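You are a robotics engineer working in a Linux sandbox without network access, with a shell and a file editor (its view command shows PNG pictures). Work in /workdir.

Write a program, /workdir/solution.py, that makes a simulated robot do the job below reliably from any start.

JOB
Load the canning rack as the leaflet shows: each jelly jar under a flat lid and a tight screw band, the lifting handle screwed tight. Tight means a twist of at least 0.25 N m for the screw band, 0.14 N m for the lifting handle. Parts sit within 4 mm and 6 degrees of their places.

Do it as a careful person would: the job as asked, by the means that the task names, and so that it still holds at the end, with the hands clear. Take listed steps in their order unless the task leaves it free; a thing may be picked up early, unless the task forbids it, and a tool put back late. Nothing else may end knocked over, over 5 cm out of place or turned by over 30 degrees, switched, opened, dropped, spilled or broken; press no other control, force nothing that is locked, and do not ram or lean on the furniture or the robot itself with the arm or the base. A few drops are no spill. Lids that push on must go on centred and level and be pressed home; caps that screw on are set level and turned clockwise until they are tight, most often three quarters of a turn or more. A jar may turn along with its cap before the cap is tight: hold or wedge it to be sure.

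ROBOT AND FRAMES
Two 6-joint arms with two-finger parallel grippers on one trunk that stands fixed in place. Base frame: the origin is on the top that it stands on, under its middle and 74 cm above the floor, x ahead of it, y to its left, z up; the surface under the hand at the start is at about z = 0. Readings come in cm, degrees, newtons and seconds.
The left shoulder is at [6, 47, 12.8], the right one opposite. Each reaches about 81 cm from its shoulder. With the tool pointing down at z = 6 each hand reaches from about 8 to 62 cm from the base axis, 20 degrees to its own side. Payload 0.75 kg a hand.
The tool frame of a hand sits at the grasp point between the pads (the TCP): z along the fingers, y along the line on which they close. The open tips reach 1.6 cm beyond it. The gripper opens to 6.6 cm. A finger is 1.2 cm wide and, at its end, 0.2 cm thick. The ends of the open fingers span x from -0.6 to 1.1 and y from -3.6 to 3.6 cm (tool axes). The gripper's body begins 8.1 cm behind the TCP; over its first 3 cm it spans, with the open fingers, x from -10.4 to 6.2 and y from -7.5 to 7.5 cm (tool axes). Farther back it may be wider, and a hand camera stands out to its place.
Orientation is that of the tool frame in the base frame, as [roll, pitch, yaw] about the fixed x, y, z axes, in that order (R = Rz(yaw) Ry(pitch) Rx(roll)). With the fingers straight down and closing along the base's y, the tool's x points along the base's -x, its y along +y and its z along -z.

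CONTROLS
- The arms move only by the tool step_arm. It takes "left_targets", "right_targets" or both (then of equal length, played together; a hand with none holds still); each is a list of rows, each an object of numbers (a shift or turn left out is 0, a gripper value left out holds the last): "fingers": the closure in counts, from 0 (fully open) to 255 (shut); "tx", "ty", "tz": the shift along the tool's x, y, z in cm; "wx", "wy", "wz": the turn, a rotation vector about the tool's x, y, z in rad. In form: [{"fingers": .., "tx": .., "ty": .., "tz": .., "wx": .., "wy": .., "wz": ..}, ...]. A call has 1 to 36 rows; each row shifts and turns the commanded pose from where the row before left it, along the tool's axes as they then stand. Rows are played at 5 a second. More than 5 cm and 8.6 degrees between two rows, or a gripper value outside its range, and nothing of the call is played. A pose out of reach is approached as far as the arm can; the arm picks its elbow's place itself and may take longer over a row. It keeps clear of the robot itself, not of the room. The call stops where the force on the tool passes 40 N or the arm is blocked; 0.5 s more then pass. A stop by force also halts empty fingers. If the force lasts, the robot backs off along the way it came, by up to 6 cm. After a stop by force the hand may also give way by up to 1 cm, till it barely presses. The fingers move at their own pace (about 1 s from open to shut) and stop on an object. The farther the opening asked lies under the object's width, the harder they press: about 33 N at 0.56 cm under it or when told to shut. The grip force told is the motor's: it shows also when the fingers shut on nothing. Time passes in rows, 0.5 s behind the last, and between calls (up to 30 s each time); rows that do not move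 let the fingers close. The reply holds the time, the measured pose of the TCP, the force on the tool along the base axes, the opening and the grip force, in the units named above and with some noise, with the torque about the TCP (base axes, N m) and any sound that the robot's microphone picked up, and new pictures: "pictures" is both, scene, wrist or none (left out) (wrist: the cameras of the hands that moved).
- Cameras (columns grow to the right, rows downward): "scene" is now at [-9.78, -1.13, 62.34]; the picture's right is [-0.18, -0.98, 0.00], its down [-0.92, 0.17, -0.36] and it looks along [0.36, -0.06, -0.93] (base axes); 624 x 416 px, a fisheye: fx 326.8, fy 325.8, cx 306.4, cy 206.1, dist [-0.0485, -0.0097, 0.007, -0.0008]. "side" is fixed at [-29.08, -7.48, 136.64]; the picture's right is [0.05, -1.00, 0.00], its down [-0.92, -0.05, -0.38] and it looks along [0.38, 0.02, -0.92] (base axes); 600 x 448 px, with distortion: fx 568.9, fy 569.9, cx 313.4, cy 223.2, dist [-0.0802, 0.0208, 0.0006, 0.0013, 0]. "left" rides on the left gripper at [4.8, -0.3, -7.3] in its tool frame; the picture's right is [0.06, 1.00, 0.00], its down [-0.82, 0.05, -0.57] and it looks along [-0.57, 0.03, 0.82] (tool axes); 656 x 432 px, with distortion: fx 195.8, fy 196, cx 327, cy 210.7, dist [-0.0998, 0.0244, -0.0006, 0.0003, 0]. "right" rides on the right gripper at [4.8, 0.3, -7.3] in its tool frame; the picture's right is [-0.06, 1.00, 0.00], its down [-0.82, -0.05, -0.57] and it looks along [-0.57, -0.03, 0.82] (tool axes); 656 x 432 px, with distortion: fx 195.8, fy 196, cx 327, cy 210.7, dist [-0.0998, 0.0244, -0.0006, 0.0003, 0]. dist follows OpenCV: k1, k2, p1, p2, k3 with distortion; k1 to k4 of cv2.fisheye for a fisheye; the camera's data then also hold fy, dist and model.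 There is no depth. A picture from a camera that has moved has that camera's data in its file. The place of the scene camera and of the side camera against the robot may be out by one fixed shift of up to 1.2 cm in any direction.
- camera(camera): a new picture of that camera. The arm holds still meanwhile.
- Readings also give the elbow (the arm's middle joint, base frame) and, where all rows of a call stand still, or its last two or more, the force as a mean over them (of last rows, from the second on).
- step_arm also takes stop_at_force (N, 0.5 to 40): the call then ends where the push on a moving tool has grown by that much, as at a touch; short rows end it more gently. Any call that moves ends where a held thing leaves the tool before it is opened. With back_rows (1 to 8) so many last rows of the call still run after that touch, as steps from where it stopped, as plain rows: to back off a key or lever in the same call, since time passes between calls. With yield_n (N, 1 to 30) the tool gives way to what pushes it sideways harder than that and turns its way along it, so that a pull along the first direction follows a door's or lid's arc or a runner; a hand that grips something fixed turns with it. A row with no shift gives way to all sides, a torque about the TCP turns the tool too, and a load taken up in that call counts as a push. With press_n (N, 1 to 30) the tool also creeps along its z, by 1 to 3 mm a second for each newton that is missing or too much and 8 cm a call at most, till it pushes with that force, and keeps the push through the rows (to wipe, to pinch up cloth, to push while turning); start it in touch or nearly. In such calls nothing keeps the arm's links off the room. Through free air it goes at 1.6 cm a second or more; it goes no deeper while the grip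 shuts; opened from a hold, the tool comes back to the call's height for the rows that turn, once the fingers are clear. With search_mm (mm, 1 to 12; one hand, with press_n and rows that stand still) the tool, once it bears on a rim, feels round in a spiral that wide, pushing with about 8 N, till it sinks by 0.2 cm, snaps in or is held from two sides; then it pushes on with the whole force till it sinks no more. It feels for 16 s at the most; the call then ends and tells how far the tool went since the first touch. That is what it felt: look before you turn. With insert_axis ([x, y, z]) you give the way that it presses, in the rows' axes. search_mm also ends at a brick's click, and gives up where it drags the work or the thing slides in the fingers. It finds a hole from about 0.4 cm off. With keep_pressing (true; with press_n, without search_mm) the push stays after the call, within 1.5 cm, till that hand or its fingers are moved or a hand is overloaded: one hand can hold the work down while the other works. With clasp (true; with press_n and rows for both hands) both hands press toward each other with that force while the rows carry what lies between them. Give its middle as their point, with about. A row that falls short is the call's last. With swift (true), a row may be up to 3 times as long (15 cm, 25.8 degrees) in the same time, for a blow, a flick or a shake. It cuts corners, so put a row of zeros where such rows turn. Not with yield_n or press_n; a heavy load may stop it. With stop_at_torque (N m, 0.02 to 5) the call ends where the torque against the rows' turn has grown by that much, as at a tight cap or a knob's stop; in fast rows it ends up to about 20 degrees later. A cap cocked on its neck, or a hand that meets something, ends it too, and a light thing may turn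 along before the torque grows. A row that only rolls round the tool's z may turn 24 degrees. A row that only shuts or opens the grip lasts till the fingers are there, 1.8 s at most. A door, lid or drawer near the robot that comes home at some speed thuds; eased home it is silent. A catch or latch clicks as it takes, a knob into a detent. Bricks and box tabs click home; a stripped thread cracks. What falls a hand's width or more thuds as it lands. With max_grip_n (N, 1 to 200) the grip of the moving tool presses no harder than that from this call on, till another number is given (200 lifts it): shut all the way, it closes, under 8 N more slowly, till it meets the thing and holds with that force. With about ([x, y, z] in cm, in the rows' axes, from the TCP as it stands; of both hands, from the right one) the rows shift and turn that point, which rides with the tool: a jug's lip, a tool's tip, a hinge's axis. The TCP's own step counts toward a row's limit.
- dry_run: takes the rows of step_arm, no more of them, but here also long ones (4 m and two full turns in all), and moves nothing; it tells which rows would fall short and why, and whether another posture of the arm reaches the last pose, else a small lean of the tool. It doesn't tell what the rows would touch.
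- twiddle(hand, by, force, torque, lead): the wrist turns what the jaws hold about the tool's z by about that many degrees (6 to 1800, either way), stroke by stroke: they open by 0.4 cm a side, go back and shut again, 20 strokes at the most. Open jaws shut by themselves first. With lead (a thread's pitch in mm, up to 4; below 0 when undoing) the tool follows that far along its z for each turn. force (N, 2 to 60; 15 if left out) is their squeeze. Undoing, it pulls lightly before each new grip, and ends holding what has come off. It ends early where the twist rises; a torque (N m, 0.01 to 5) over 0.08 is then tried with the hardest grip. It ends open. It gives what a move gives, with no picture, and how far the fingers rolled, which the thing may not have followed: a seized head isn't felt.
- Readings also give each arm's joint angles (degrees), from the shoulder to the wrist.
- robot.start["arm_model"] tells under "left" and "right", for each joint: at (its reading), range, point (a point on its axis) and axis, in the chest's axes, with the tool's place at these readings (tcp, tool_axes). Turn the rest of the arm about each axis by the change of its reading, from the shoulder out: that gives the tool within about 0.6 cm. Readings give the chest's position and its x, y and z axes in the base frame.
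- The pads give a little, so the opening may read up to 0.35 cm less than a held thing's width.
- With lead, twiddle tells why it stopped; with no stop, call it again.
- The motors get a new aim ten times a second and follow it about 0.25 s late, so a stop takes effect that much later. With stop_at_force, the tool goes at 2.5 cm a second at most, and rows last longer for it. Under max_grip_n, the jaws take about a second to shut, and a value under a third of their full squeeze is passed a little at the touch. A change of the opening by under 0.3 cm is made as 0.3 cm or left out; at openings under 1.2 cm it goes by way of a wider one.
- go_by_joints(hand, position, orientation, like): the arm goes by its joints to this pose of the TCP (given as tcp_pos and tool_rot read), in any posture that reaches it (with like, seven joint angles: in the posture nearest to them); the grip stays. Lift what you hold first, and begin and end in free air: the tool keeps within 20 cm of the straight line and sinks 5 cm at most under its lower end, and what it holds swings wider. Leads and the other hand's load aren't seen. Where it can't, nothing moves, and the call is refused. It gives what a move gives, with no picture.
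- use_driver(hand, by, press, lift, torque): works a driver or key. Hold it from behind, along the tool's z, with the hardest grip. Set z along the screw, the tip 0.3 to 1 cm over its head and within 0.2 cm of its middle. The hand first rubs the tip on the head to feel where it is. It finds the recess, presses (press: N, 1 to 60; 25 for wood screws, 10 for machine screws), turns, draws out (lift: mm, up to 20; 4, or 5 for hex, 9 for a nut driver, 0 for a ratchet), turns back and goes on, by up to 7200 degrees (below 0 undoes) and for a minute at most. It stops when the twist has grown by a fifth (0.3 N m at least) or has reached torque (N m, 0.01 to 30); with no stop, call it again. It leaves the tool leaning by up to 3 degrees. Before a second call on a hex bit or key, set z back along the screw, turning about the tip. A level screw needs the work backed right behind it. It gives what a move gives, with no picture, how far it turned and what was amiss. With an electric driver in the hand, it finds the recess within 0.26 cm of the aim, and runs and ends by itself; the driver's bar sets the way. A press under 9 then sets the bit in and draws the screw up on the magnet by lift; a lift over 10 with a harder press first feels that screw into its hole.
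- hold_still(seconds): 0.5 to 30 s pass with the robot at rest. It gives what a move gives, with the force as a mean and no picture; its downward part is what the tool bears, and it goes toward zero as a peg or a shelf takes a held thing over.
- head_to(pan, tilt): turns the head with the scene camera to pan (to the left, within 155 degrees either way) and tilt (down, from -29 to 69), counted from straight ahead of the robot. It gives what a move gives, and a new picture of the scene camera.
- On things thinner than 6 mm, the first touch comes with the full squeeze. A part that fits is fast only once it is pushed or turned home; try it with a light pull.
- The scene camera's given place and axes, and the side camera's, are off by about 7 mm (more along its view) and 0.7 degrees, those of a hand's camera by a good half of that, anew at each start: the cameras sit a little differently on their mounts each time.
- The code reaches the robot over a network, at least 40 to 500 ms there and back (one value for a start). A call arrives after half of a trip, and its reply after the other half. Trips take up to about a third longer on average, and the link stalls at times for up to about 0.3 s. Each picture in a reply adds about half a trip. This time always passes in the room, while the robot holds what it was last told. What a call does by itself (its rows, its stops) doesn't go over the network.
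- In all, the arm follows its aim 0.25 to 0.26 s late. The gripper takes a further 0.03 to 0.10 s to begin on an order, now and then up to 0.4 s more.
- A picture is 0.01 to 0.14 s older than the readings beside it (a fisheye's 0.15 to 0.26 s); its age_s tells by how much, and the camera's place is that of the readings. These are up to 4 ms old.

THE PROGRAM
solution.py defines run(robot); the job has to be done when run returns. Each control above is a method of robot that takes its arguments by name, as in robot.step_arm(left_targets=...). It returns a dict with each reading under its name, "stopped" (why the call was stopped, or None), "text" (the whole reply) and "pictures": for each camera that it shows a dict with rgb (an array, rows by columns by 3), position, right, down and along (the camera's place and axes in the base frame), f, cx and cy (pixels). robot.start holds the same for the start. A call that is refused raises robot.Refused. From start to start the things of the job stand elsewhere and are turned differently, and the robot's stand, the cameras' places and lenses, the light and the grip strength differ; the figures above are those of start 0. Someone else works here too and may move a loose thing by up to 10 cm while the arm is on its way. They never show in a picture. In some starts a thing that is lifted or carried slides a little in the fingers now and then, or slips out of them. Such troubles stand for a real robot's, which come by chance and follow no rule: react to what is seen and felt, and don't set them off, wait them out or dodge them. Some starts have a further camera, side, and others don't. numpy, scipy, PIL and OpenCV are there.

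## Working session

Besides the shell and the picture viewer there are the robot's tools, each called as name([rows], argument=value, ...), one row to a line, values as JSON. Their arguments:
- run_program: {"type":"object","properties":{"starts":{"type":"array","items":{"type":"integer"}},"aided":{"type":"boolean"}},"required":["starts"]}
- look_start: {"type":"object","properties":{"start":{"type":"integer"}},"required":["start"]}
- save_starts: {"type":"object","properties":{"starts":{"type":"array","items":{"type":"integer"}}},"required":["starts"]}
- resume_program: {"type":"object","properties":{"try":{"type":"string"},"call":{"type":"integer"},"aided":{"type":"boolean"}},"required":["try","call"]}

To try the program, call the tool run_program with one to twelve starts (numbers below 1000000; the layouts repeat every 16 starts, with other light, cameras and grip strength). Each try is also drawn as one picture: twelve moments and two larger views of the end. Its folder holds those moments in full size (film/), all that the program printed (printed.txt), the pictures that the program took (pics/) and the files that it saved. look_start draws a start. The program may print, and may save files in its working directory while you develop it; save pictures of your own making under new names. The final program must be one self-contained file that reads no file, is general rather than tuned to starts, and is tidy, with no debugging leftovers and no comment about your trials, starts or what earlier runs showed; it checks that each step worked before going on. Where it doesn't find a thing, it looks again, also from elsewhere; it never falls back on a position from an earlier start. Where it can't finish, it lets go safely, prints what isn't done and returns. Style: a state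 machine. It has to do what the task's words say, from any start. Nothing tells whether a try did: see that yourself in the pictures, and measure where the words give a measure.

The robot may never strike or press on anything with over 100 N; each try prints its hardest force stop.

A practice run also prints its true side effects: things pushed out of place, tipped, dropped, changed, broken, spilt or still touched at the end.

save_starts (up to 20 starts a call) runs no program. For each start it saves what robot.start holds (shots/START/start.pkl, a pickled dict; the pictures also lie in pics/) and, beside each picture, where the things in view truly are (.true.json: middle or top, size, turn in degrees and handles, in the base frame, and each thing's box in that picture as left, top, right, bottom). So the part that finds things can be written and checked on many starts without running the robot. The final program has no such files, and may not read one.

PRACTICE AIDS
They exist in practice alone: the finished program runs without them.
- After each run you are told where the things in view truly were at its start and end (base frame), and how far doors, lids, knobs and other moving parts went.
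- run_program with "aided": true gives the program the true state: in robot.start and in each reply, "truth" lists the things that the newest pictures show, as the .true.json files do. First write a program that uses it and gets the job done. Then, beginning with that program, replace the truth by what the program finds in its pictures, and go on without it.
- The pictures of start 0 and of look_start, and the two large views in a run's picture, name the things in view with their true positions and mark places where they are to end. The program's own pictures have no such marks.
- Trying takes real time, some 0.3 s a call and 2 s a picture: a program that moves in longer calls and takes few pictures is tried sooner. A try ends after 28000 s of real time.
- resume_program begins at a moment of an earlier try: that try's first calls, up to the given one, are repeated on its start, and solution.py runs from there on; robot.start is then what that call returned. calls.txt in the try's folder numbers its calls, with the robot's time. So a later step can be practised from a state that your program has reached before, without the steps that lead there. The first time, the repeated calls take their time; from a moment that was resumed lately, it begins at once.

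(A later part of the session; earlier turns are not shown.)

```bash
cd /workdir; cat src/a_geometry.py src/b_calib.py
```

```text
"""Loads a canning rack: four jars, four flat lids, four screw bands, then the lifting handle.

Lengths are in cm, angles in radians unless marked with DEG. The holes of the rack serve as a
calibration target, so that each arm learns where its hand truly is; every grasp and every
placement is then aimed with the hand camera.
"""
from collections import namedtuple
from itertools import islice

import cv2
import numpy as np
from scipy import ndimage
from scipy.optimize import least_squares, linear_sum_assignment
from scipy.spatial import cKDTree
from scipy.spatial.transform import Rotation

DEG = np.pi / 180
UP = np.array([0.0, 0.0, 1.0])

# The arms
UPPER_ARM, UPPER_BEND, FOREARM, HAND = np.hypot(30, 6), np.arctan2(6, 30), 30.0, 19.98
JOINT_LOW = np.array([-165, -95, 41, -160, 15, -170]) * DEG
JOINT_HIGH = np.array([165, 66, 172, 160, 121, 170]) * DEG
JOINT_PLAY = np.array([0.14, 0.90, 0.50, 0.18, 0.32, 0.10]) * DEG
FULL_OPENING, TIP, PAD_X = 6.6, 1.6, 0.27
SHOULDER_SPRING = 260 / DEG  # N cm for each radian

# The rack
HOLE_PITCH, PLATE_R, PLATE_Z = 1.2, 10.1, 0.7
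CUP_OFFSET, CUP_R, CUP_Z = 4.6, 3.24, 2.85
STUD_Z = 3.4

# The parts: their size, where the TCP stands over their underside and off their axis, and the grip
Kind = namedtuple("Kind", "name radius height grip offset width squeeze")
JAR = Kind("jar", 2.8, 6.6, 5.3, PAD_X, 5.5, 200)
LID = Kind("lid", 2.5, 0.45, 1.65, PAD_X, 4.85, 12)
BAND = Kind("band", 2.85, 1.5, 2.0, 0.1, 5.55, 200)
HANDLE = Kind("handle", 1.5, 11.3, 10.6, 0.1, 2.85, 200)
ROD_GRIP, ROD_WIDTH = 6.8, 0.9

# Heights of the parts' undersides in the rack: where they first touch, and where they end
TOUCH_Z = {JAR: PLATE_Z, LID: 7.1, BAND: 6.85, HANDLE: 2.5}
SEAT_Z = {JAR: PLATE_Z, LID: 7.1, BAND: 6.25, HANDLE: 2.0}

# Tightening a band: heights of the two grips, half the turning hand's sweep, and the twists to reach (N m)
HOLD_Z, TURN_Z, SWEEP = 4.2, 7.3, 8 * DEG
HOLDER_TWIST, TURNER_TWIST, HANDLE_TWIST = 0.33, 0.5, 0.27
BAND_PRESS, HANDLE_PRESS = 11.0, 9.0
MAX_STROKES, MAX_HANDLE_STEPS, MAX_TROUBLES = 25, 160, 6

# Looks at the rack for calibration: how far short of it and aside, how high, turn and pitch in degrees
CALIBRATION_POSES = ((5, 0, 16, 0, 15), (2, -3, 13, 50, 15), (2, 3, 13, -50, 15), (12, 0, 12, 0, -15),
                     (0, 0, 17, 150, 0), (0, 0, 17, -150, 0), (8, 0, 20, 0, 20))


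def rot_y(a):
    c, s = np.cos(a), np.sin(a)
    return np.array([[c, 0, s], [0, 1, 0], [-s, 0, c]])


def rot_z(a):
    c, s = np.cos(a), np.sin(a)
    return np.array([[c, -s, 0], [s, c, 0], [0, 0, 1]])


def from_vector(v):
    return cv2.Rodrigues(np.asarray(v, float))[0]


def to_vector(R):
    return Rotation.from_matrix(R).as_rotvec()


def unit(v):
    return v / np.linalg.norm(v, axis=-1, keepdims=True)


def wrap(a, period=2 * np.pi):
    return (a + period / 2) % period - period / 2


def at_height(p, z):
    return np.array([p[0], p[1], z], float)


def towards(heading):
    return np.array([np.cos(heading), np.sin(heading), 0.0])


def heading_of(direction):
    return float(np.arctan2(direction[1], direction[0]))


def gap(a, b):
    """Distance between two points as seen from above."""
    return float(np.hypot(a[0] - b[0], a[1] - b[1]))


def lean(axis):
    """Angle between a direction and the vertical."""
    return float(np.arccos(np.clip(axis[2], -1, 1)))


def angle_between(R0, R1):
    return float(np.linalg.norm(to_vector(R0.T @ R1)))


def turn_onto(a, b):
    """The smallest rotation that takes direction a to direction b."""
    normal = np.cross(a, b)
    return from_vector(normal / (np.linalg.norm(normal) + 1e-12) * np.arctan2(np.linalg.norm(normal), a @ b))


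def facing(heading, pitch=0.0):
    """Fingers down, the hand camera looking towards heading; a pitch below 0 points them ahead."""
    return rot_z(heading) @ rot_y(pitch) @ np.diag([-1.0, 1.0, -1.0])


def forward(q, longer=(0.0, 0.0)):
    """Tool pose for joint angles q, measured from the shoulder."""
    waist = rot_z(q[0])
    forearm = waist @ rot_y(q[1] + q[2])
    R = forearm @ rot_z(q[3]) @ rot_y(q[4]) @ rot_z(q[5])
    elbow = (waist @ rot_y(q[1] + UPPER_BEND))[:, 2] * (UPPER_ARM + longer[0])
    return elbow + forearm[:, 2] * (FOREARM + longer[1]) + R[:, 2] * HAND, R


def inverse(p, R, longer=(0.0, 0.0)):
    """Joint angles for a tool pose measured from the shoulder; beyond reach the arm is stretched."""
    upper, fore = UPPER_ARM + longer[0], FOREARM + longer[1]
    wrist = p - R[:, 2] * HAND
    bend = np.arccos(np.clip((wrist @ wrist - upper ** 2 - fore ** 2) / (2 * upper * fore), -1, 1))
    rise = np.arctan2(np.hypot(*wrist[:2]), wrist[2]) - np.arctan2(fore * np.sin(bend), upper + fore * np.cos(bend))
    waist = np.arctan2(wrist[1], wrist[0])
    M = (rot_z(waist) @ rot_y(rise + bend)).T @ R
    return np.array([waist, rise - UPPER_BEND, bend + UPPER_BEND, np.arctan2(M[1, 2], M[0, 2]),
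                     np.arccos(np.clip(M[2, 2], -1, 1)), np.arctan2(M[2, 1], -M[2, 0])])


class Thing:
    """A part: the middle of its underside, and its axis."""

    def __init__(self, kind, p, axis=UP):
        self.kind, self.p, self.axis = kind, np.array(p, float), np.array(axis, float)

    @property
    def middle(self):
        return self.p + self.axis * self.kind.height / 2

    @property
    def upright(self):
        return lean(self.axis) < 25 * DEG

    def carried(self, p, R):
        """A thing given in the frame (p, R), as seen from outside."""
        return Thing(self.kind, p + R @ self.p, R @ self.axis)

    def relative(self, p, R):
        return Thing(self.kind, R.T @ (self.p - p), R.T @ self.axis)


class View:
    """A picture with its lens and the pose of its camera."""

    def __init__(self, picture):
        self.rgb = picture["rgb"].astype(np.float32)
        self.K = np.array([[picture["f"], 0, picture["cx"]],
                           [0, picture.get("fy", picture["f"]), picture["cy"]], [0, 0, 1.0]])
        self.fisheye = picture.get("model") == "fisheye"
        self.dist = np.array(picture.get("dist", np.zeros(5)), float)
        self.p = np.array(picture["position"], float)
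        u, _, vt = np.linalg.svd(np.array([picture["right"], picture["down"], picture["along"]], float).T)
        self.R = u @ vt
        self.blind = np.zeros(self.rgb.shape[:2], np.float32)

    def pixels(self, local):
        z = np.maximum(local[..., 2], 1e-2)
        x, y, k = local[..., 0] / z, local[..., 1] / z, self.dist
        r2 = x * x + y * y
        if self.fisheye:
            r = np.sqrt(r2) + 1e-12
            t = np.arctan(r)
            scale = t * (1 + t ** 2 * (k[0] + t ** 2 * (k[1] + t ** 2 * (k[2] + t ** 2 * k[3])))) / r
            u, v = x * scale, y * scale
        else:
            r2 = np.minimum(r2, 9.0)
            scale = 1 + r2 * (k[0] + r2 * (k[1] + r2 * k[4]))
            u = x * scale + 2 * k[2] * x * y + k[3] * (r2 + 2 * x * x)
            v = y * scale + k[2] * (r2 + 2 * y * y) + 2 * k[3] * x * y
        return np.stack([self.K[0, 0] * u + self.K[0, 2], self.K[1, 1] * v + self.K[1, 2]], -1)

    def project(self, points):
        return self.pixels((np.asarray(points, float) - self.p) @ self.R)

    @staticmethod
    def sample(image, uv, outside=0):
        uv = np.clip(uv, -1e4, 1e4).astype(np.float32)
        grid = uv if uv.ndim == 3 else uv[None]
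        values = cv2.remap(image, grid[..., 0], grid[..., 1], cv2.INTER_LINEAR,
                           borderMode=cv2.BORDER_CONSTANT, borderValue=outside)
        return values if uv.ndim == 3 else values[0]

    def sees(self, uv):
        return self.sample(self.blind, uv, outside=1) < 0.05

    def shows(self, thing):
        around = thing.middle + thing.kind.radius * np.array([[1, 0, 0], [-1, 0, 0], [0, 1, 0], [0, -1, 0]])
        return bool(np.all(self.sees(self.project(around))))


class Plan:
    """A view redrawn from above on the level plane through centre."""

    def __init__(self, view, centre, half, step):
        half = np.broadcast_to(half, 2)
        self.view, self.step, self.z = view, step, centre[2]
        self.origin = np.array(centre[:2]) - half
        x, y = np.meshgrid(*(self.origin[k] + np.arange(0, 2 * half[k], step) for k in (0, 1)), indexing="ij")
        self.xy = np.stack([x, y], -1)
        self.uv = view.project(np.dstack([x, y, np.full_like(x, self.z)]))
        self.seen = view.sees(self.uv)

    def draw(self, image):
        return self.view.sample(image, self.uv)

    def point(self, index):
        return at_height(self.origin + np.asarray(index) * self.step, self.z)


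# ---------------------------------------------------------------- calibration

def strongest_edges(view, image, uv, normals, reach, signed=True):
    """Offsets along the normals, and strengths, of the steepest rise of image near each pixel."""
    steps = np.arange(-reach - 1, reach + 1.01, 0.5)
    lines = uv[:, None] + normals[:, None] * steps[:, None]
    profile = view.sample(image, lines)
    slope = ndimage.gaussian_filter1d(profile, 1.4, axis=1, order=1, mode="nearest") * 2
    if not signed:
        slope = np.linalg.norm(slope.reshape(len(uv), len(steps), -1), axis=2)
    rows = np.arange(len(uv))
    k = np.argmax(slope[:, 2:-2], axis=1) + 2
    before, peak, after = slope[rows, k - 1], slope[rows, k], slope[rows, k + 1]
    offset = steps[k] + 0.25 * (before - after) / np.minimum(before - 2 * peak + after, -1e-6)
    clear = view.sees(lines)
    valid = (peak >= before) & (peak >= after) & clear[rows, k - 2] & clear[rows, k + 2]
    return np.where(valid, offset, 0.0), np.where(valid, peak, 0.0)


def finger_edges(opening):
    """Points on the outline of the finger tips in the tool frame, and their directions."""
    points, directions = [], []
    for sign in (-1, 1):
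        y = sign * (opening / 2 + 0.09)
        near, far = np.array([0.8, y, TIP]), np.array([-0.27, y, TIP + 0.02])
        outer, inner = np.array([0.2, 0.43 * sign, -1]), np.array([-0.31, 0.075 * sign, -1])
        for start, way, span, order in ((near, outer, (0.5, 2.2), -1), (near, far - near, (0.25, 0.75), 1),
                                        (far, inner, (0.5, 2.4), 1)):
            for t in np.linspace(*span, 10):
                points.append(start + way * t)
                directions.append(way * order * sign)
    return np.array(points), np.array(directions)


def finger_solids(opening):
    """Corners of two convex pieces per finger that enclose it, in the tool frame."""
    pieces = (((-0.4, 0.95, 0.0, 0.3, 1.65), (-1.5, 1.7, 0.2, 2.2, -2.5), (-2.2, 1.0, 0.4, 2.5, -5.5)),
              ((-1.5, 1.8, 1.2, 4.5, -2.0), (-2.4, 1.9, 0.4, 5.5, -6.0)))
    return [np.array([[x, sign * (opening / 2 + y), z] for x0, x1, y0, y1, z in piece
                      for x in (x0, x1) for y in (y0, y1)]) for sign in (-1, 1) for piece in pieces]


def dark_spots(view, centre):
    """Places of the small dark spots on the plane of the rack's plate."""
    step = 0.06
    plan = Plan(view, at_height(centre, PLATE_Z), PLATE_R + 3, step)
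    grey = plan.draw(view.rgb.mean(axis=2))
    core = cv2.GaussianBlur(grey, (0, 0), 0.1 / step)
    around = np.array([np.roll(core, np.round(0.45 / step * np.array([np.cos(a), np.sin(a)])).astype(int), (0, 1))
                       for a in np.arange(12) * np.pi / 6])
    depth = around.mean(axis=0) - core
    response = cv2.GaussianBlur(grey, (0, 0), 0.3 / step) - cv2.GaussianBlur(grey, (0, 0), 0.13 / step)
    peaks = ((response == ndimage.maximum_filter(response, 9)) & (around.min(axis=0) - core > 0.55 * depth)
             & (depth > np.maximum(0.14 * core, 5)) & ndimage.binary_erosion(plan.seen, iterations=4))
    i, j = np.nonzero(peaks)
    shift = [0.5 * (a - b) / np.minimum(a - 2 * response[i, j] + b, -1e-6)
             for a, b in ((response[i - 1, j], response[i + 1, j]), (response[i, j - 1], response[i, j + 1]))]
    return plan.origin + np.c_[i + shift[0], j + shift[1]] * step


def grow_lattice(spots):
    """The spots that form a square lattice, their lattice indices and its turn."""
    tree = cKDTree(spots)
    pairs = tree.query_pairs(HOLE_PITCH * 1.2, output_type="ndarray")
    links = spots[pairs[:, 1]] - spots[pairs[:, 0]]
    links = links[np.linalg.norm(links, axis=1) > HOLE_PITCH * 0.8]
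    turn = np.angle(np.exp(4j * np.arctan2(links[:, 1], links[:, 0])).sum()) / 4
    crowd = np.array([len(near) for near in tree.query_ball_point(spots, HOLE_PITCH * 1.7)])
    affine = np.c_[spots, np.ones(len(spots))]
    best, best_index = np.zeros(len(spots), bool), spots
    for seed in np.argsort(-crowd)[:6]:
        grid = (spots - spots[seed]) @ rot_z(turn)[:2, :2] / HOLE_PITCH
        distance = np.linalg.norm(grid, axis=1)
        for radius in (1.7, 2.5, 3.5, 5, 7, 10, 14, 25, 25):
            index = np.round(grid)
            fits = (distance < radius) & (np.linalg.norm(grid - index, axis=1) < 0.25)
            if fits.sum() < 4:
                break
            H = cv2.findHomography(spots[fits], index[fits])[0] if fits.sum() >= 14 and radius > 3 else None
            if H is not None:
                grid = cv2.perspectiveTransform(spots[None], H)[0]
            else:
                grid = affine @ np.linalg.lstsq(affine[fits], index[fits], rcond=None)[0]
        fits = np.linalg.norm(grid - np.round(grid), axis=1) < 0.12
        if fits.sum() > best.sum():
            best, best_index = fits, np.round(grid)
    return spots[best], best_index[best], turn


def sight_rack(view, centre, turn):
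    """Pose of the camera in the rack's frame with its covariance, from the holes; None if unsure."""
    spots = dark_spots(view, centre)
    if len(spots) < 18:
        return None
    spots, index, found = grow_lattice(spots)
    if len(spots) < 18:
        return None
    quarters = np.round((turn - found) / (np.pi / 2))
    found += quarters * np.pi / 2
    index = np.round(index @ rot_z(quarters * np.pi / 2)[:2, :2])
    expected = np.median(index - (spots - centre[:2]) @ rot_z(found)[:2, :2] / HOLE_PITCH, axis=0)
    choices = []
    for shift in np.ndindex(9, 9):
        middle = np.floor(expected) + np.array(shift) - 3.5
        radius = np.linalg.norm(index - middle, axis=1)
        in_cup_wall = np.abs(np.linalg.norm(np.abs(index - middle) * HOLE_PITCH - CUP_OFFSET, axis=1) - CUP_R) < 0.2
        misfits = np.sum((radius > 7.9) | (radius < 1) | in_cup_wall)
        choices.append((misfits + 0.8 * np.linalg.norm(middle - expected), misfits, tuple(middle)))
    choices.sort()
    if choices[0][1] > 2 or choices[1][0] - choices[0][0] < 0.6:
        return None
    holes = np.c_[(index - choices[0][2]) * HOLE_PITCH, np.full(len(index), PLATE_Z)]
    uv = view.project(np.c_[spots, holes[:, 2]])
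    p, R = rot_z(-found) @ (view.p - at_height(centre, 0)), rot_z(-found) @ view.R

    def misses(x):
        return (view.pixels((holes - p - x[:3]) @ from_vector(x[3:]) @ R) - uv).ravel()

    fit = least_squares(misses, np.zeros(6), loss="soft_l1", f_scale=0.3)
    fit = least_squares(misses, fit.x, loss="cauchy", f_scale=0.15)
    if np.median(np.abs(fit.fun)) > 0.3:
        return None
    return p + fit.x[:3], from_vector(fit.x[3:]) @ R, 0.15 ** 2 * np.linalg.inv(fit.jac.T @ fit.jac + 1e-6 * np.eye(6))


class Calibration:
    """How the two arms, their cameras and the rack truly stand, kept up by one Kalman filter."""

    RACK = np.arange(38, 41)

    def __init__(self):
        self.x = np.zeros(41)
        self.P = np.diag(np.r_[ArmModel.SPREAD, ArmModel.SPREAD, 1.0, 1.0, 1.0] ** 2)

    @property
    def rack(self):
        return at_height(self.x[self.RACK], 0)

    @property
    def rack_turn(self):
        return self.x[self.RACK][2]

    def cup(self, number):
        return self.rack + rot_z(self.rack_turn + number * np.pi / 2) @ [CUP_OFFSET, CUP_OFFSET, PLATE_Z]

    def put_rack(self, centre):
        self.x[self.RACK[:2]] = centre[:2]
        self.P[self.RACK, :] = self.P[:, self.RACK] = 0
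        self.loosen_rack(1.5, 30 * DEG)

    def loosen_rack(self, distance, angle):
        self.P[self.RACK, self.RACK] += np.array([distance, distance, angle]) ** 2

    def estimate(self, misses, noise, involved):
        """The state and covariance that explain a measurement, and how surprising it was."""
        x = self.x
        for _ in range(3):
            r = misses(x)
            H = np.zeros((len(r), len(x)))
            H[:, involved] = np.array([misses(x + step) - r for step in np.eye(len(x))[involved] * 1e-5]).T / 1e-5
            innovation, S = H @ (x - self.x) - r, H @ self.P @ H.T + noise
            gain = np.linalg.solve(S, H @ self.P).T
            x = self.x + gain @ innovation
        P = self.P - gain @ S @ gain.T
        return x, (P + P.T) / 2, innovation @ np.linalg.solve(S, innovation)


class ArmModel:
    """One arm's part of the calibration: from joint readings to the true poses of tool and camera."""

    JOINTS, LONGER, BASE, BASE_TILT = slice(0, 6), slice(6, 8), slice(8, 11), slice(11, 13)
    MOUNT, MOUNT_TURN = slice(13, 16), slice(16, 19)
    SPREAD = np.r_[np.array([1.2, 0.6, 0.6, 2.5, 2.5, 3.5]) * DEG, 0.1, 0.1, 0.4, 0.2, 0.15, 0.2 * DEG, 0.2 * DEG,
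                   0.4, 0.4, 0.4, np.full(3, 0.3 * DEG)]

    def __init__(self, calibration, number, shoulder, mount_p, mount_R):
        self.calibration, self.own = calibration, np.arange(19) + 19 * number
        self.shoulder, self.mount_p, self.mount_R = shoulder, mount_p, mount_R

    def state(self, x=None):
        return (self.calibration.x if x is None else x)[self.own]

    def tool(self, q, x=None):
        own = self.state(x)
        p, R = forward(q + own[self.JOINTS], own[self.LONGER])
        tilt = from_vector(np.r_[own[self.BASE_TILT], 0])
        return self.shoulder + own[self.BASE] + tilt @ p, tilt @ R

    def joints(self, p, R):
        own = self.state()
        tilt = from_vector(np.r_[own[self.BASE_TILT], 0])
        return inverse(tilt.T @ (p - self.shoulder - own[self.BASE]), tilt.T @ R, own[self.LONGER]) - own[self.JOINTS]

    def mount(self, x=None):
        own = self.state(x)
        return self.mount_p + own[self.MOUNT], from_vector(own[self.MOUNT_TURN]) @ self.mount_R

    def camera(self, q, x=None):
        (p, R), (mount_p, mount_R) = self.tool(q, x), self.mount(x)
        return p + R @ mount_p, R @ mount_R

    def add_rack(self, q, sighting):
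        """Learns from the camera's pose as seen against the rack; tells whether that made sense."""
        calibration = self.calibration
        seen_p, seen_R, noise = sighting

        def misses(x):
            (p, R), rack = self.camera(q, x), x[calibration.RACK]
            back = rot_z(-rack[2])
            return np.r_[back @ (p - at_height(rack, 0)) - seen_p, to_vector(back @ R @ seen_R.T)]

        noise = noise + np.diag(np.r_[np.full(3, 0.04), np.full(3, 0.08 * DEG)] ** 2)
        involved = np.r_[self.own, calibration.RACK]
        x, P, surprise = calibration.estimate(misses, noise, involved)
        if surprise > 25:
            calibration.loosen_rack(2.0, 10 * DEG)
            x, P, surprise = calibration.estimate(misses, noise, involved)
        if surprise < 60:
            calibration.x, calibration.P = x, P
        return surprise < 60

    def add_fingers(self, views, opening):
        """Finds the camera's mount from the outline of the open fingers; tells whether it was clear."""
        calibration, view = self.calibration, views[0]
        view.blind[:] = 0
        bright = np.max([v.rgb[..., 1] for v in views], axis=0)
        image = np.minimum(bright, np.percentile(bright, 60))
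        points, directions = finger_edges(opening)

        def outline(x, along=0.0):
            p, R = self.mount(x)
            return view.pixels((points + along * directions - p) @ R)

        x = calibration.x.copy()
        normals = unit(outline(x, 0.01) - outline(x)) @ np.array([[0, 1], [-1, 0]])
        smooth = cv2.GaussianBlur(image, (0, 0), 1.5)
        trials = np.stack(np.meshgrid(*[np.arange(-1.2, 1.21, 0.1)] * 3), -1).reshape(-1, 1, 3)
        p, R = self.mount()
        moved = view.pixels((points - p - trials) @ R)
        contrast = view.sample(smooth, moved + 2 * normals) - view.sample(smooth, moved - 2 * normals)
        x[self.own[self.MOUNT]] += trials[np.argmax(contrast.sum(axis=1)), 0]
        for reach in (3, 2):
            uv = outline(x)
            offset, strength = strongest_edges(view, image, uv, normals, reach)
            good, target = strength > 0.3 * np.median(strength), uv + normals * offset[:, None]
            if good.sum() < 40:
                return False
            x, P, _ = calibration.estimate(lambda x: ((outline(x) - target) * normals).sum(axis=1)[good],
                                           0.4 ** 2 * np.eye(good.sum()), self.own[self.MOUNT.start:])
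        if np.median(np.abs(offset[good])) > 0.5:
            return False
        calibration.x, calibration.P = x, P
        return True
```

```bash
cd /workdir; cat src/d_arm.py
```

```text
# ---------------------------------------------------------------- one arm

class Trouble(Exception):
    """A step did not work out; it may be tried again."""


class Arm:
    """Moves one hand to true poses, making up for the play of its joints."""

    def __init__(self, robot, side, calibration):
        start = robot.start
        self.robot, self.side = robot, side
        self.sign = 1 if side == "left" else -1
        self.shoulder = np.array(start["chest position"]) + start["arm_model"][side]["point"][1]
        self.read(start)
        self.aim = self.q.copy()
        self.play, self.bias = JOINT_PLAY.copy(), np.zeros(6)
        self.load = None
        view = View(start["pictures"][side])
        p, R = forward(self.q)
        self.model = ArmModel(calibration, int(side == "right"), self.shoulder,
                              R.T @ (view.p - self.shoulder - p), R.T @ view.R)

    def read(self, reply):
        R = Rotation.from_euler("xyz", reply[self.side + "_tool_rot"], degrees=True).as_matrix()
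        self.q = inverse(reply[self.side + "_tcp_pos"] - self.shoulder, R)
        self.opening = reply[self.side + "_opening"]
        self.force = np.array(reply.get(self.side + "_mean force", reply[self.side + "_force"]))
        self.moment = np.array(reply[self.side + "_moment"])

    @property
    def p(self):
        return self.model.tool(self.q)[0]

    @property
    def R(self):
        return self.model.tool(self.q)[1]

    def bearing(self, p):
        return heading_of(p - self.shoulder)

    def polar(self, bearing, radius, z):
        return at_height(self.shoulder + radius * towards(bearing), z)

    def reaches(self, p, R):
        q = self.model.joints(p, R)
        return bool(np.all(q > JOINT_LOW) and np.all(q < JOINT_HIGH))

    def eased(self, p, R):
        """The orientation R, leant outwards as far as it takes to reach p."""
        across = towards(self.bearing(p) - np.pi / 2)
        for angle in np.arange(0, 30) * DEG:
            leant = from_vector(across * angle) @ R
            if self.model.joints(p, leant)[2] > JOINT_LOW[2]:
                return leant
        return R

    def send(self, rows, **options):
        try:
            reply = self.robot.step_arm(**{self.side + "_targets": rows}, **options)
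        except self.robot.Refused as refusal:
            raise Trouble(f"the {self.side} arm refused a move: {refusal}")
        self.read(reply)
        if reply["stopped"] or any("out of reach" in key for key in reply):
            self.aim = self.q.copy()
            raise Trouble(f"the {self.side} hand was stopped: {reply['stopped'] or 'out of reach'}")
        return reply

    def command(self, aims, rest=0, **options):
        """Plays joint aims, in as many rows as the limits ask for."""
        steps = [self.aim]
        for aim in aims:
            (p0, R0), (p1, R1) = forward(steps[-1]), forward(aim)
            turn = max(angle_between(R0, R1), abs(aim[5] - steps[-1][5]))
            most = 23 * DEG if np.array_equal(aim[:5], steps[-1][:5]) else 8.2 * DEG
            parts = np.ceil(max(np.linalg.norm(p1 - p0) / 4.5, turn / most, 1))
            steps.extend(np.linspace(steps[-1], aim, int(parts) + 1)[1:])
        steps += steps[-1:] * rest
        for first in range(0, len(steps) - 1, 36):
            poses = [forward(step) for step in steps[first:first + 37]]
            rows = [np.r_[R0.T @ (p1 - p0), to_vector(R0.T @ R1)] for (p0, R0), (p1, R1) in zip(poses, poses[1:])]
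            rows = [dict(zip(("tx", "ty", "tz", "wx", "wy", "wz"), row.round(6).tolist())) for row in rows]
            reply = self.send(rows, **options)
            self.aim = steps[first + len(rows)]
        return reply

    def follow(self, path, rest=0, free=True):
        """Follows joint angles, each aim leading its joint by the play; in free air it learns that play."""
        before, q, aim, way, aims = self.q, self.q, self.aim, np.zeros(6), []
        for target in path:
            moves = np.abs(target - q) > 0.05 * DEG
            way = np.where(moves, np.sign(target - q), way)
            q = np.where(moves, target, q)
            aim = np.where(moves, q + self.bias + way * self.play, aim)
            aims.append(aim)
        reply = self.command(aims, rest)
        if free:
            stuck = (self.q - before) / (q - before + 1e-9) < 0.3
            short = 0.7 * (q - self.q) * np.abs(way) + 0.15 * JOINT_PLAY * way * stuck
            play = np.clip(self.play + short * way / 2, 0.6 * JOINT_PLAY, 2 * JOINT_PLAY)
            self.bias, self.play = self.bias + short - way * (play - self.play), play
        return reply

    def line(self, p, R, step, start=None):
        """Joint angles along a straight line of the tool."""
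        p0, R0 = self.model.tool(self.q if start is None else start)
        turn = to_vector(R @ R0.T)
        count = int(np.ceil(max(np.linalg.norm(p - p0) / step, np.linalg.norm(turn) / (5 * DEG), 1)))
        return [self.model.joints(p0 + t * (p - p0), from_vector(t * turn) @ R0)
                for t in np.arange(1, count + 1) / count]

    def arc(self, p, R, start=None):
        """Joint angles along a curve round the shoulder, the wrist turning evenly."""
        q0, q1 = self.q if start is None else start, self.model.joints(p, R)
        p0, R0 = self.model.tool(q0)
        ends = np.array([[self.bearing(end), gap(end, self.shoulder), end[2]] for end in (p0, p)])
        swing, roll = ends[1, 0] - ends[0, 0], q1[5] - q0[5]
        rest = to_vector((rot_z(swing) @ R0 @ rot_z(roll)).T @ R)
        turn = max(abs(swing - roll), abs(roll) / 1.5) + np.linalg.norm(rest)
        count = int(np.ceil(max(np.linalg.norm(p - p0) / 3.0, turn / (7.5 * DEG), 1)))
        path = []
        for t in np.arange(1, count + 1) / count:
            on_way = self.polar(*(ends[0] + t * (ends[1] - ends[0])))
            turned = rot_z(t * swing) @ R0 @ rot_z(t * roll) @ from_vector(t * rest)
            path.append(self.model.joints(on_way, self.eased(on_way, turned)))
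        return path

    def swing(self, p, R, start=None):
        """Joint angles of a way on which all joints turn evenly."""
        q0, q1 = self.q if start is None else start, self.model.joints(p, R)
        return list(np.linspace(q0, q1, int(np.max(np.abs(q1 - q0)) / (4 * DEG)) + 2)[1:])

    def move(self, p, R, step=1.5):
        self.follow(self.line(p, R, step))

    def trimmed(self, p, R, slack):
        """Joint angles for a pose; large joints within slack stay, and the wrist makes up for them."""
        q = self.model.joints(p, R)
        q[:3] = np.where(np.abs(q - self.q)[:3] < np.array(slack) * DEG, self.q[:3], q[:3])
        tcp, axes = self.model.tool(q)
        wrist = tcp - HAND * axes[:, 2]
        along = unit(p - wrist)
        return self.model.joints(wrist + HAND * along, turn_onto(R[:, 2], along) @ R)

    def settle(self, p, R, across=0.07, along=0.25):
        """Corrects the pose till the tool is within these distances of it, across and along the fingers."""
        for _ in range(8):
            miss = R.T @ (p - self.p)
            if np.hypot(*miss[:2]) < across and abs(miss[2]) < along and angle_between(R, self.R) < 1.2 * DEG:
                return
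            self.follow([self.trimmed(p, R, (0.25, along, 0.25))], rest=1)
        if np.linalg.norm(p - self.p) > 0.8:
            raise Trouble(f"the {self.side} hand does not get to {np.round(p, 1)}")

    def creep(self, p, R, step=0.6):
        """Goes straight to p a short step at a time, till it meets something; tells how much of the way is left."""
        way = unit(p - self.p)
        way = R[:, 2] if way @ R[:, 2] > 0.9 else way
        learnt, stalls, left = (self.bias, self.play), 0, (p - self.p) @ way
        while left > 0.12 and stalls < 3:
            asked = left / np.ceil(left / step)
            self.follow([self.trimmed(p - (left - asked) * way, R, (0.2, 0, 0.12))], rest=1)
            left, gain = (p - self.p) @ way, left - (p - self.p) @ way
            learnt, stalls = ((self.bias, self.play), 0) if gain > 0.4 * asked else (learnt, stalls + 1)
        self.bias, self.play = learnt
        return left

    def bear_down(self, force):
        """Presses down with about this force, by the spring of the shoulder."""
        aim = self.aim.copy()
        aim[1] = self.q[1] + self.bias[1]
        aim[1] += self.play[1] + force * gap(self.p, self.shoulder) / SHOULDER_SPRING if force else 0.3 * self.play[1]
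        self.command([aim])

    def roll_to(self, angle):
        self.command([np.r_[self.aim[:5], angle]], rest=1)

    def relax(self):
        """Stops pushing on whatever the hand touches."""
        self.command([self.q + self.bias])

    def set_fingers(self, opening, **options):
        counts = float(np.clip(255 * (1 - opening / FULL_OPENING), 0, 255))
        self.send([{"fingers": counts}, {"fingers": counts}], **options)

    def release(self, opening=FULL_OPENING):
        self.load = None
        self.set_fingers(opening, max_grip_n=200)

    def look(self):
        """A picture of the hand camera in its true pose, the fingers marked as blind."""
        reply = self.send([{"tz": 0.0}], pictures="wrist")
        view = View(reply["pictures"].get(self.side) or self.robot.camera(camera=self.side)["pictures"][self.side])
        view.p, view.R = self.model.camera(self.q)
        p, R = self.model.mount()
        for solid in finger_solids(self.opening):
            corners = np.clip(view.pixels((solid - p) @ R), -3000, 3000).astype(np.int32)
            cv2.fillConvexPoly(view.blind, cv2.convexHull(corners), 1.0)
        return view

    def check_rack(self, view):
        """Learns from the holes of the rack in a fresh view; tells whether they were seen."""
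        calibration = self.model.calibration
        sighting = sight_rack(view, calibration.rack, calibration.rack_turn)
        good = sighting is not None and self.model.add_rack(self.q, sighting)
        view.p, view.R = self.model.camera(self.q)
        return good
```

```bash
cd /workdir; cat src/e_room.py
```

```text
# ---------------------------------------------------------------- room to move

def block(front, rear, step=0.9):
    """Points on the skin of a block between two rectangles, each given as z, x0, x1, y0, y1."""
    points = []
    for t in np.linspace(0, 1, int(abs(front[0] - rear[0]) / step) + 2):
        z, x0, x1, y0, y1 = np.array(front) * (1 - t) + np.array(rear) * t
        xs, ys = (np.linspace(low, high, int((high - low) / step) + 2) for low, high in ((x0, x1), (y0, y1)))
        points += [(x, y, z) for x in xs for y in ys if t in (0, 1) or x in xs[[0, -1]] or y in ys[[0, -1]]]
    return np.array(points)


FINGER = np.r_[block((1.6, -0.28, 0.82, 0, 0.25), (-2.4, -1.6, 1.75, 0.3, 2.0), 0.6),
               block((-2.4, -1.6, 1.75, 0.3, 2.0), (-4.5, -2.5, 2.5, 0.4, 2.8), 1.1),
               block((-4.5, -2.5, 2.5, 0.4, 2.8), (-7.4, -2.2, 2.2, 0.4, 2.7), 1.5)]
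BODY = np.r_[block((-7.4, -2.8, 2.8, -7.5, 7.5), (-10, -2.8, 2.8, -7.5, 7.5), 1.6),
             block((-7.1, 2.8, 6.2, -1.4, 1.4), (-9.4, 2.8, 6.2, -1.4, 1.4), 1.3),
             block((-8.6, -4.2, 1.5, -2.4, 2.4), (-13.5, -4.2, 1.5, -2.4, 2.4), 2.5),
             block((-9.8, -11.3, -9, -2.6, 2.6), (-13.5, -9, -4, -2.6, 2.6), 1.5),
             block((-13.5, -3, 3, -3, 3), (-23, -3, 3, -3, 3), 2.5)]


def hand_shape(opening=FULL_OPENING):
    finger = FINGER + [0, opening / 2, 0]
    return np.r_[finger, finger * [1, -1, 1], BODY]


def outline_of(thing):
    """Points round both ends and the middle of a part."""
    ring = np.array([towards(a) for a in np.arange(10) * np.pi / 5]) * thing.kind.radius @ turn_onto(UP, thing.axis).T
    return np.concatenate([thing.p + thing.axis * thing.kind.height * t + ring for t in (0, 0.5, 1)])


def columns_of(thing):
    """Upright cylinders (x, y, radius, top) that enclose a part."""
    kind = thing.kind
    if thing.upright:
        return [(*thing.p[:2], kind.radius, thing.p[2] + kind.height)]
    along = np.linspace(0, kind.height, int(kind.height / 1.5) + 2)
    return [(*point[:2], kind.radius, point[2] + kind.radius) for point in thing.p + along[:, None] * thing.axis]


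def distance_to(points, columns):
    """The least distance, up to 4, of some points from some upright cylinders."""
    low, high = points.min(axis=0) - 4, points.max(axis=0) + 4
    centres, radii = columns[:, :2], columns[:, 2:3]
    near = columns[np.all((centres + radii > low[:2]) & (centres - radii < high[:2]), axis=1) & (columns[:, 3] > low[2])]
    beside = np.hypot(points[:, None, 0] - near[:, 0], points[:, None, 1] - near[:, 1]) - near[:, 2]
    return float(np.maximum(beside, points[:, None, 2] - near[:, 3]).min(initial=4.0))


def top_pose(thing, heading):
    """The pose in which the hand holds an upright part from above."""
    R = facing(heading)
    return thing.p + UP * thing.kind.grip - R[:, 0] * thing.kind.offset, R


def side_pose(point, heading, elevation):
    """The pose in which the pads pinch point, the fingers coming in along heading and sloping down."""
    R = facing(heading, elevation - np.pi / 2)
    return point - R @ [PAD_X, 0, 1.1], R


def way_in(p, R):
    """The poses by which a slanting hand comes to a grip: high behind it, behind it, at it."""
    return [(p - 6 * R[:, 2] + 8 * UP, R), (p - 6 * R[:, 2], R), (p - 3 * R[:, 2], R), (p, R)]


class Room:
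    """What stands on the table and in the rack, and how the hands get at it."""

    MAST = [(0, 0, 5.6, 5.5), (0, 0, 4.3, 13), (-2, 0, 3.2, 35), (-6, 0, 4, 60)]

    def __init__(self, calibration, shoulders):
        self.calibration = calibration
        self.robot = self.MAST + [(*shoulder[:2], *size) for shoulder in shoulders for size in ((10.2, 2.5), (7, 17))]
        self.scenery, self.things = [], []
        self.racked = {}

    def place(self, number):
        """Places 0 to 3 of the rack are its cups, place 4 is its stud."""
        return self.calibration.cup(number) if number < 4 else self.calibration.rack

    def record(self, kind, number, thing):
        self.racked[kind, number] = thing.relative(self.calibration.rack, rot_z(self.calibration.rack_turn))

    def part(self, kind, number):
        return self.racked[kind, number].carried(self.calibration.rack, rot_z(self.calibration.rack_turn))

    def parts(self):
        return self.things + [self.part(*key) for key in self.racked]

    def columns(self, ignore=None):
        """All that is in the way, but for the parts round the point ignore."""
        rack = self.calibration.rack
        columns = [(*rack[:2], PLATE_R, PLATE_Z), (*rack[:2], 0.9, STUD_Z)]
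        columns += [(*self.place(number)[:2], CUP_R + 0.2, CUP_Z) for number in range(4)]
        for thing in self.parts():
            if ignore is None or gap(thing.middle, ignore) > 2:
                columns += columns_of(thing)
        return np.array(columns + self.robot + self.scenery)

    def ceiling(self):
        """The height above which a hand passes over all parts."""
        return max([JAR.height + PLATE_Z] + [column[3] for thing in self.parts() for column in columns_of(thing)])

    def clearance(self, poses, ignore=None, load=None):
        """How close the open hand, and a load given in its frame, come to anything in these poses."""
        columns = self.columns(ignore)
        shape = hand_shape() if load is None else np.r_[hand_shape(), outline_of(load)]
        return min(min(distance_to(p + shape @ R.T, columns), p[2] + (BODY @ R[2]).min()) for p, R in poses)

    def plan_grip(self, arm, thing, liked=0.0, spare=0.0):
        """The best heading to hold an upright part from above, near liked as counted from the bearing."""
        best, bearing = None, arm.bearing(thing.p)
        for turn in np.arange(-165, 166, 15) * DEG:
            p, R = top_pose(thing, bearing + turn)
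            entry = at_height(p, thing.p[2] + thing.kind.height + TIP + 0.5)
            if arm.reaches(p, R) and arm.reaches(entry + spare * towards(bearing), R):
                room = self.clearance([(p, R), (entry, R), (entry + 5 * UP, R)], thing.middle)
                score = min(room, 2.5) - 0.3 * abs(turn - liked)
                if room > 0.2 + spare / 2 and (best is None or score > best[0]):
                    best = score, bearing + turn

    def can_grip(self, arm, thing, spare=0.5):
        return self.plan_grip(arm, thing, spare=spare) is not None

    def free_spots(self, kind, arms):
        """Places on the table for a part within reach of these arms, the roomiest first."""
        columns = self.columns()
        spots = np.mgrid[4:42:1.0, -45:45:1.0].reshape(2, -1).T
        radii = np.array([np.linalg.norm(spots - arm.shoulder[:2], axis=1) for arm in arms])
        room = (np.linalg.norm(spots[:, None] - columns[:, :2], axis=2) - columns[:, 2]
                - np.clip(columns[:, 3] - 3, 0, 6) * 0.3).min(axis=1) - kind.radius
        score = np.minimum(room, 9) - 0.3 * np.maximum(radii.max(axis=0) - 48, 0)
        usable = (room > 0.5) & (radii.min(axis=0) > 22) & (radii.max(axis=0) < 58)
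        return [Thing(kind, at_height(spots[k], 0)) for k in np.argsort(-score) if usable[k]]

    def plan_spot(self, kind, arms):
        """A spot where any of these arms can set a part down and take it."""
        spots = self.free_spots(kind, arms)[:60]
        return next((spot for spot in spots if all(self.can_grip(arm, spot) for arm in arms)), None)

    def side_grips(self, arm, point, headings, elevations, sweep, ignore):
        """Slanting grips on point that stay clear while turned by sweep either way: room, heading, elevation."""
        grips = []
        for heading in headings:
            for elevation in elevations:
                poses = way_in(*side_pose(point, heading + sweep, elevation))
                poses.append(side_pose(point, heading - sweep, elevation))
                if all(arm.reaches(*pose) for pose in poses):
                    grips.append((self.clearance(poses, ignore), heading, elevation))
        return sorted((grip for grip in grips if grip[0] > 0.3), reverse=True)

    def plan_two_hands(self, arms, axis):
        """Which arm holds the jar at axis and which turns its band, each with its heading and elevation."""
        low, high, shape, best = at_height(axis, HOLD_Z), at_height(axis, TURN_Z), hand_shape(5.8), (0.25, None)
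        for holder, turner in (arms, arms[::-1]):
            holds = self.side_grips(holder, low, np.arange(0, 360, 10) * DEG, np.array([19, 23, 27, 32]) * DEG, 0, axis)
            if not holds:
                continue
            turns = self.side_grips(turner, high, turner.bearing(axis) + np.arange(-70, 71, 10) * DEG,
                                    np.array([45, 55, 65, 75]) * DEG, SWEEP, axis)
            for turn_room, turn_heading, turn_elevation in turns:
                poses = [side_pose(high, turn_heading + side, turn_elevation) for side in (-SWEEP, SWEEP)]
                tree = cKDTree(np.concatenate([p + shape @ R.T for p, R in poses]))
                for hold_room, *hold in holds:
                    p, R = side_pose(low, *hold)
                    between = tree.query(p + shape @ R.T, distance_upper_bound=3)[0].min() - 0.1
                    rooms = np.minimum([hold_room, turn_room, between], 2)
                    score = rooms.min() + 0.2 * rooms.mean() - 0.2 * abs(turn_elevation - 58 * DEG)
                    if score > best[0]:
                        best = score, ((holder, *hold), (turner, turn_heading, turn_elevation))
        return best[1]

    def plan_rod_grip(self, arms, handle):
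        """Which arm takes the lying handle by its rod, and the pose in which it does."""
        point, options = handle.p + handle.axis * ROD_GRIP, []
        for arm in arms:
            for slope in np.array([20, 27, 34]) * DEG:
                for skew in np.array([0, -7, 7, -14, 14]) * DEG:
                    p, R = side_pose(point, heading_of(handle.axis) + skew, np.pi / 2 + slope)
                    p = p + 0.3 * R[:, 2]
                    poses = [(p, R), (p + 3 * UP, R), (p + 8 * UP, R)]
                    if arm.reaches(*poses[0]) and arm.reaches(*poses[1]):
                        room = self.clearance(poses, handle.middle)
                        score = min(room, 2) - slope - 4 * abs(skew) - 0.01 * gap(point, arm.shoulder)
                        options += [(score, arm, p, R)] if room > 0.2 else []
        return max(options, key=lambda option: option[0])[1:] if options else None

    def plan_standing(self, arm, load, taker):
        """Where and in which pose arm stands up the handle that it holds by the rod."""
        others = [taker] if taker is not arm else []
        level = turn_onto(load.axis, facing(0, -70 * DEG).T @ UP)
        for spot in self.free_spots(HANDLE, [arm] + others)[:80]:
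            if not self.can_grip(taker, spot):
                continue
            options = []
            for turn in np.arange(-90, 91, 15) * DEG:
                R = facing(arm.bearing(spot.p) + turn, -70 * DEG) @ level
                p = spot.p - R @ load.p
                poses = way_in(p, R) + [(p + 9 * UP, R)]
                if all(arm.reaches(*pose) for pose in poses):
                    options.append((min(self.clearance(poses), 2) - 0.3 * abs(turn), p, R))
            if options and max(option[0] for option in options) > 0.6:
                return (spot, *max(options, key=lambda option: option[0])[1:])
        return None
```

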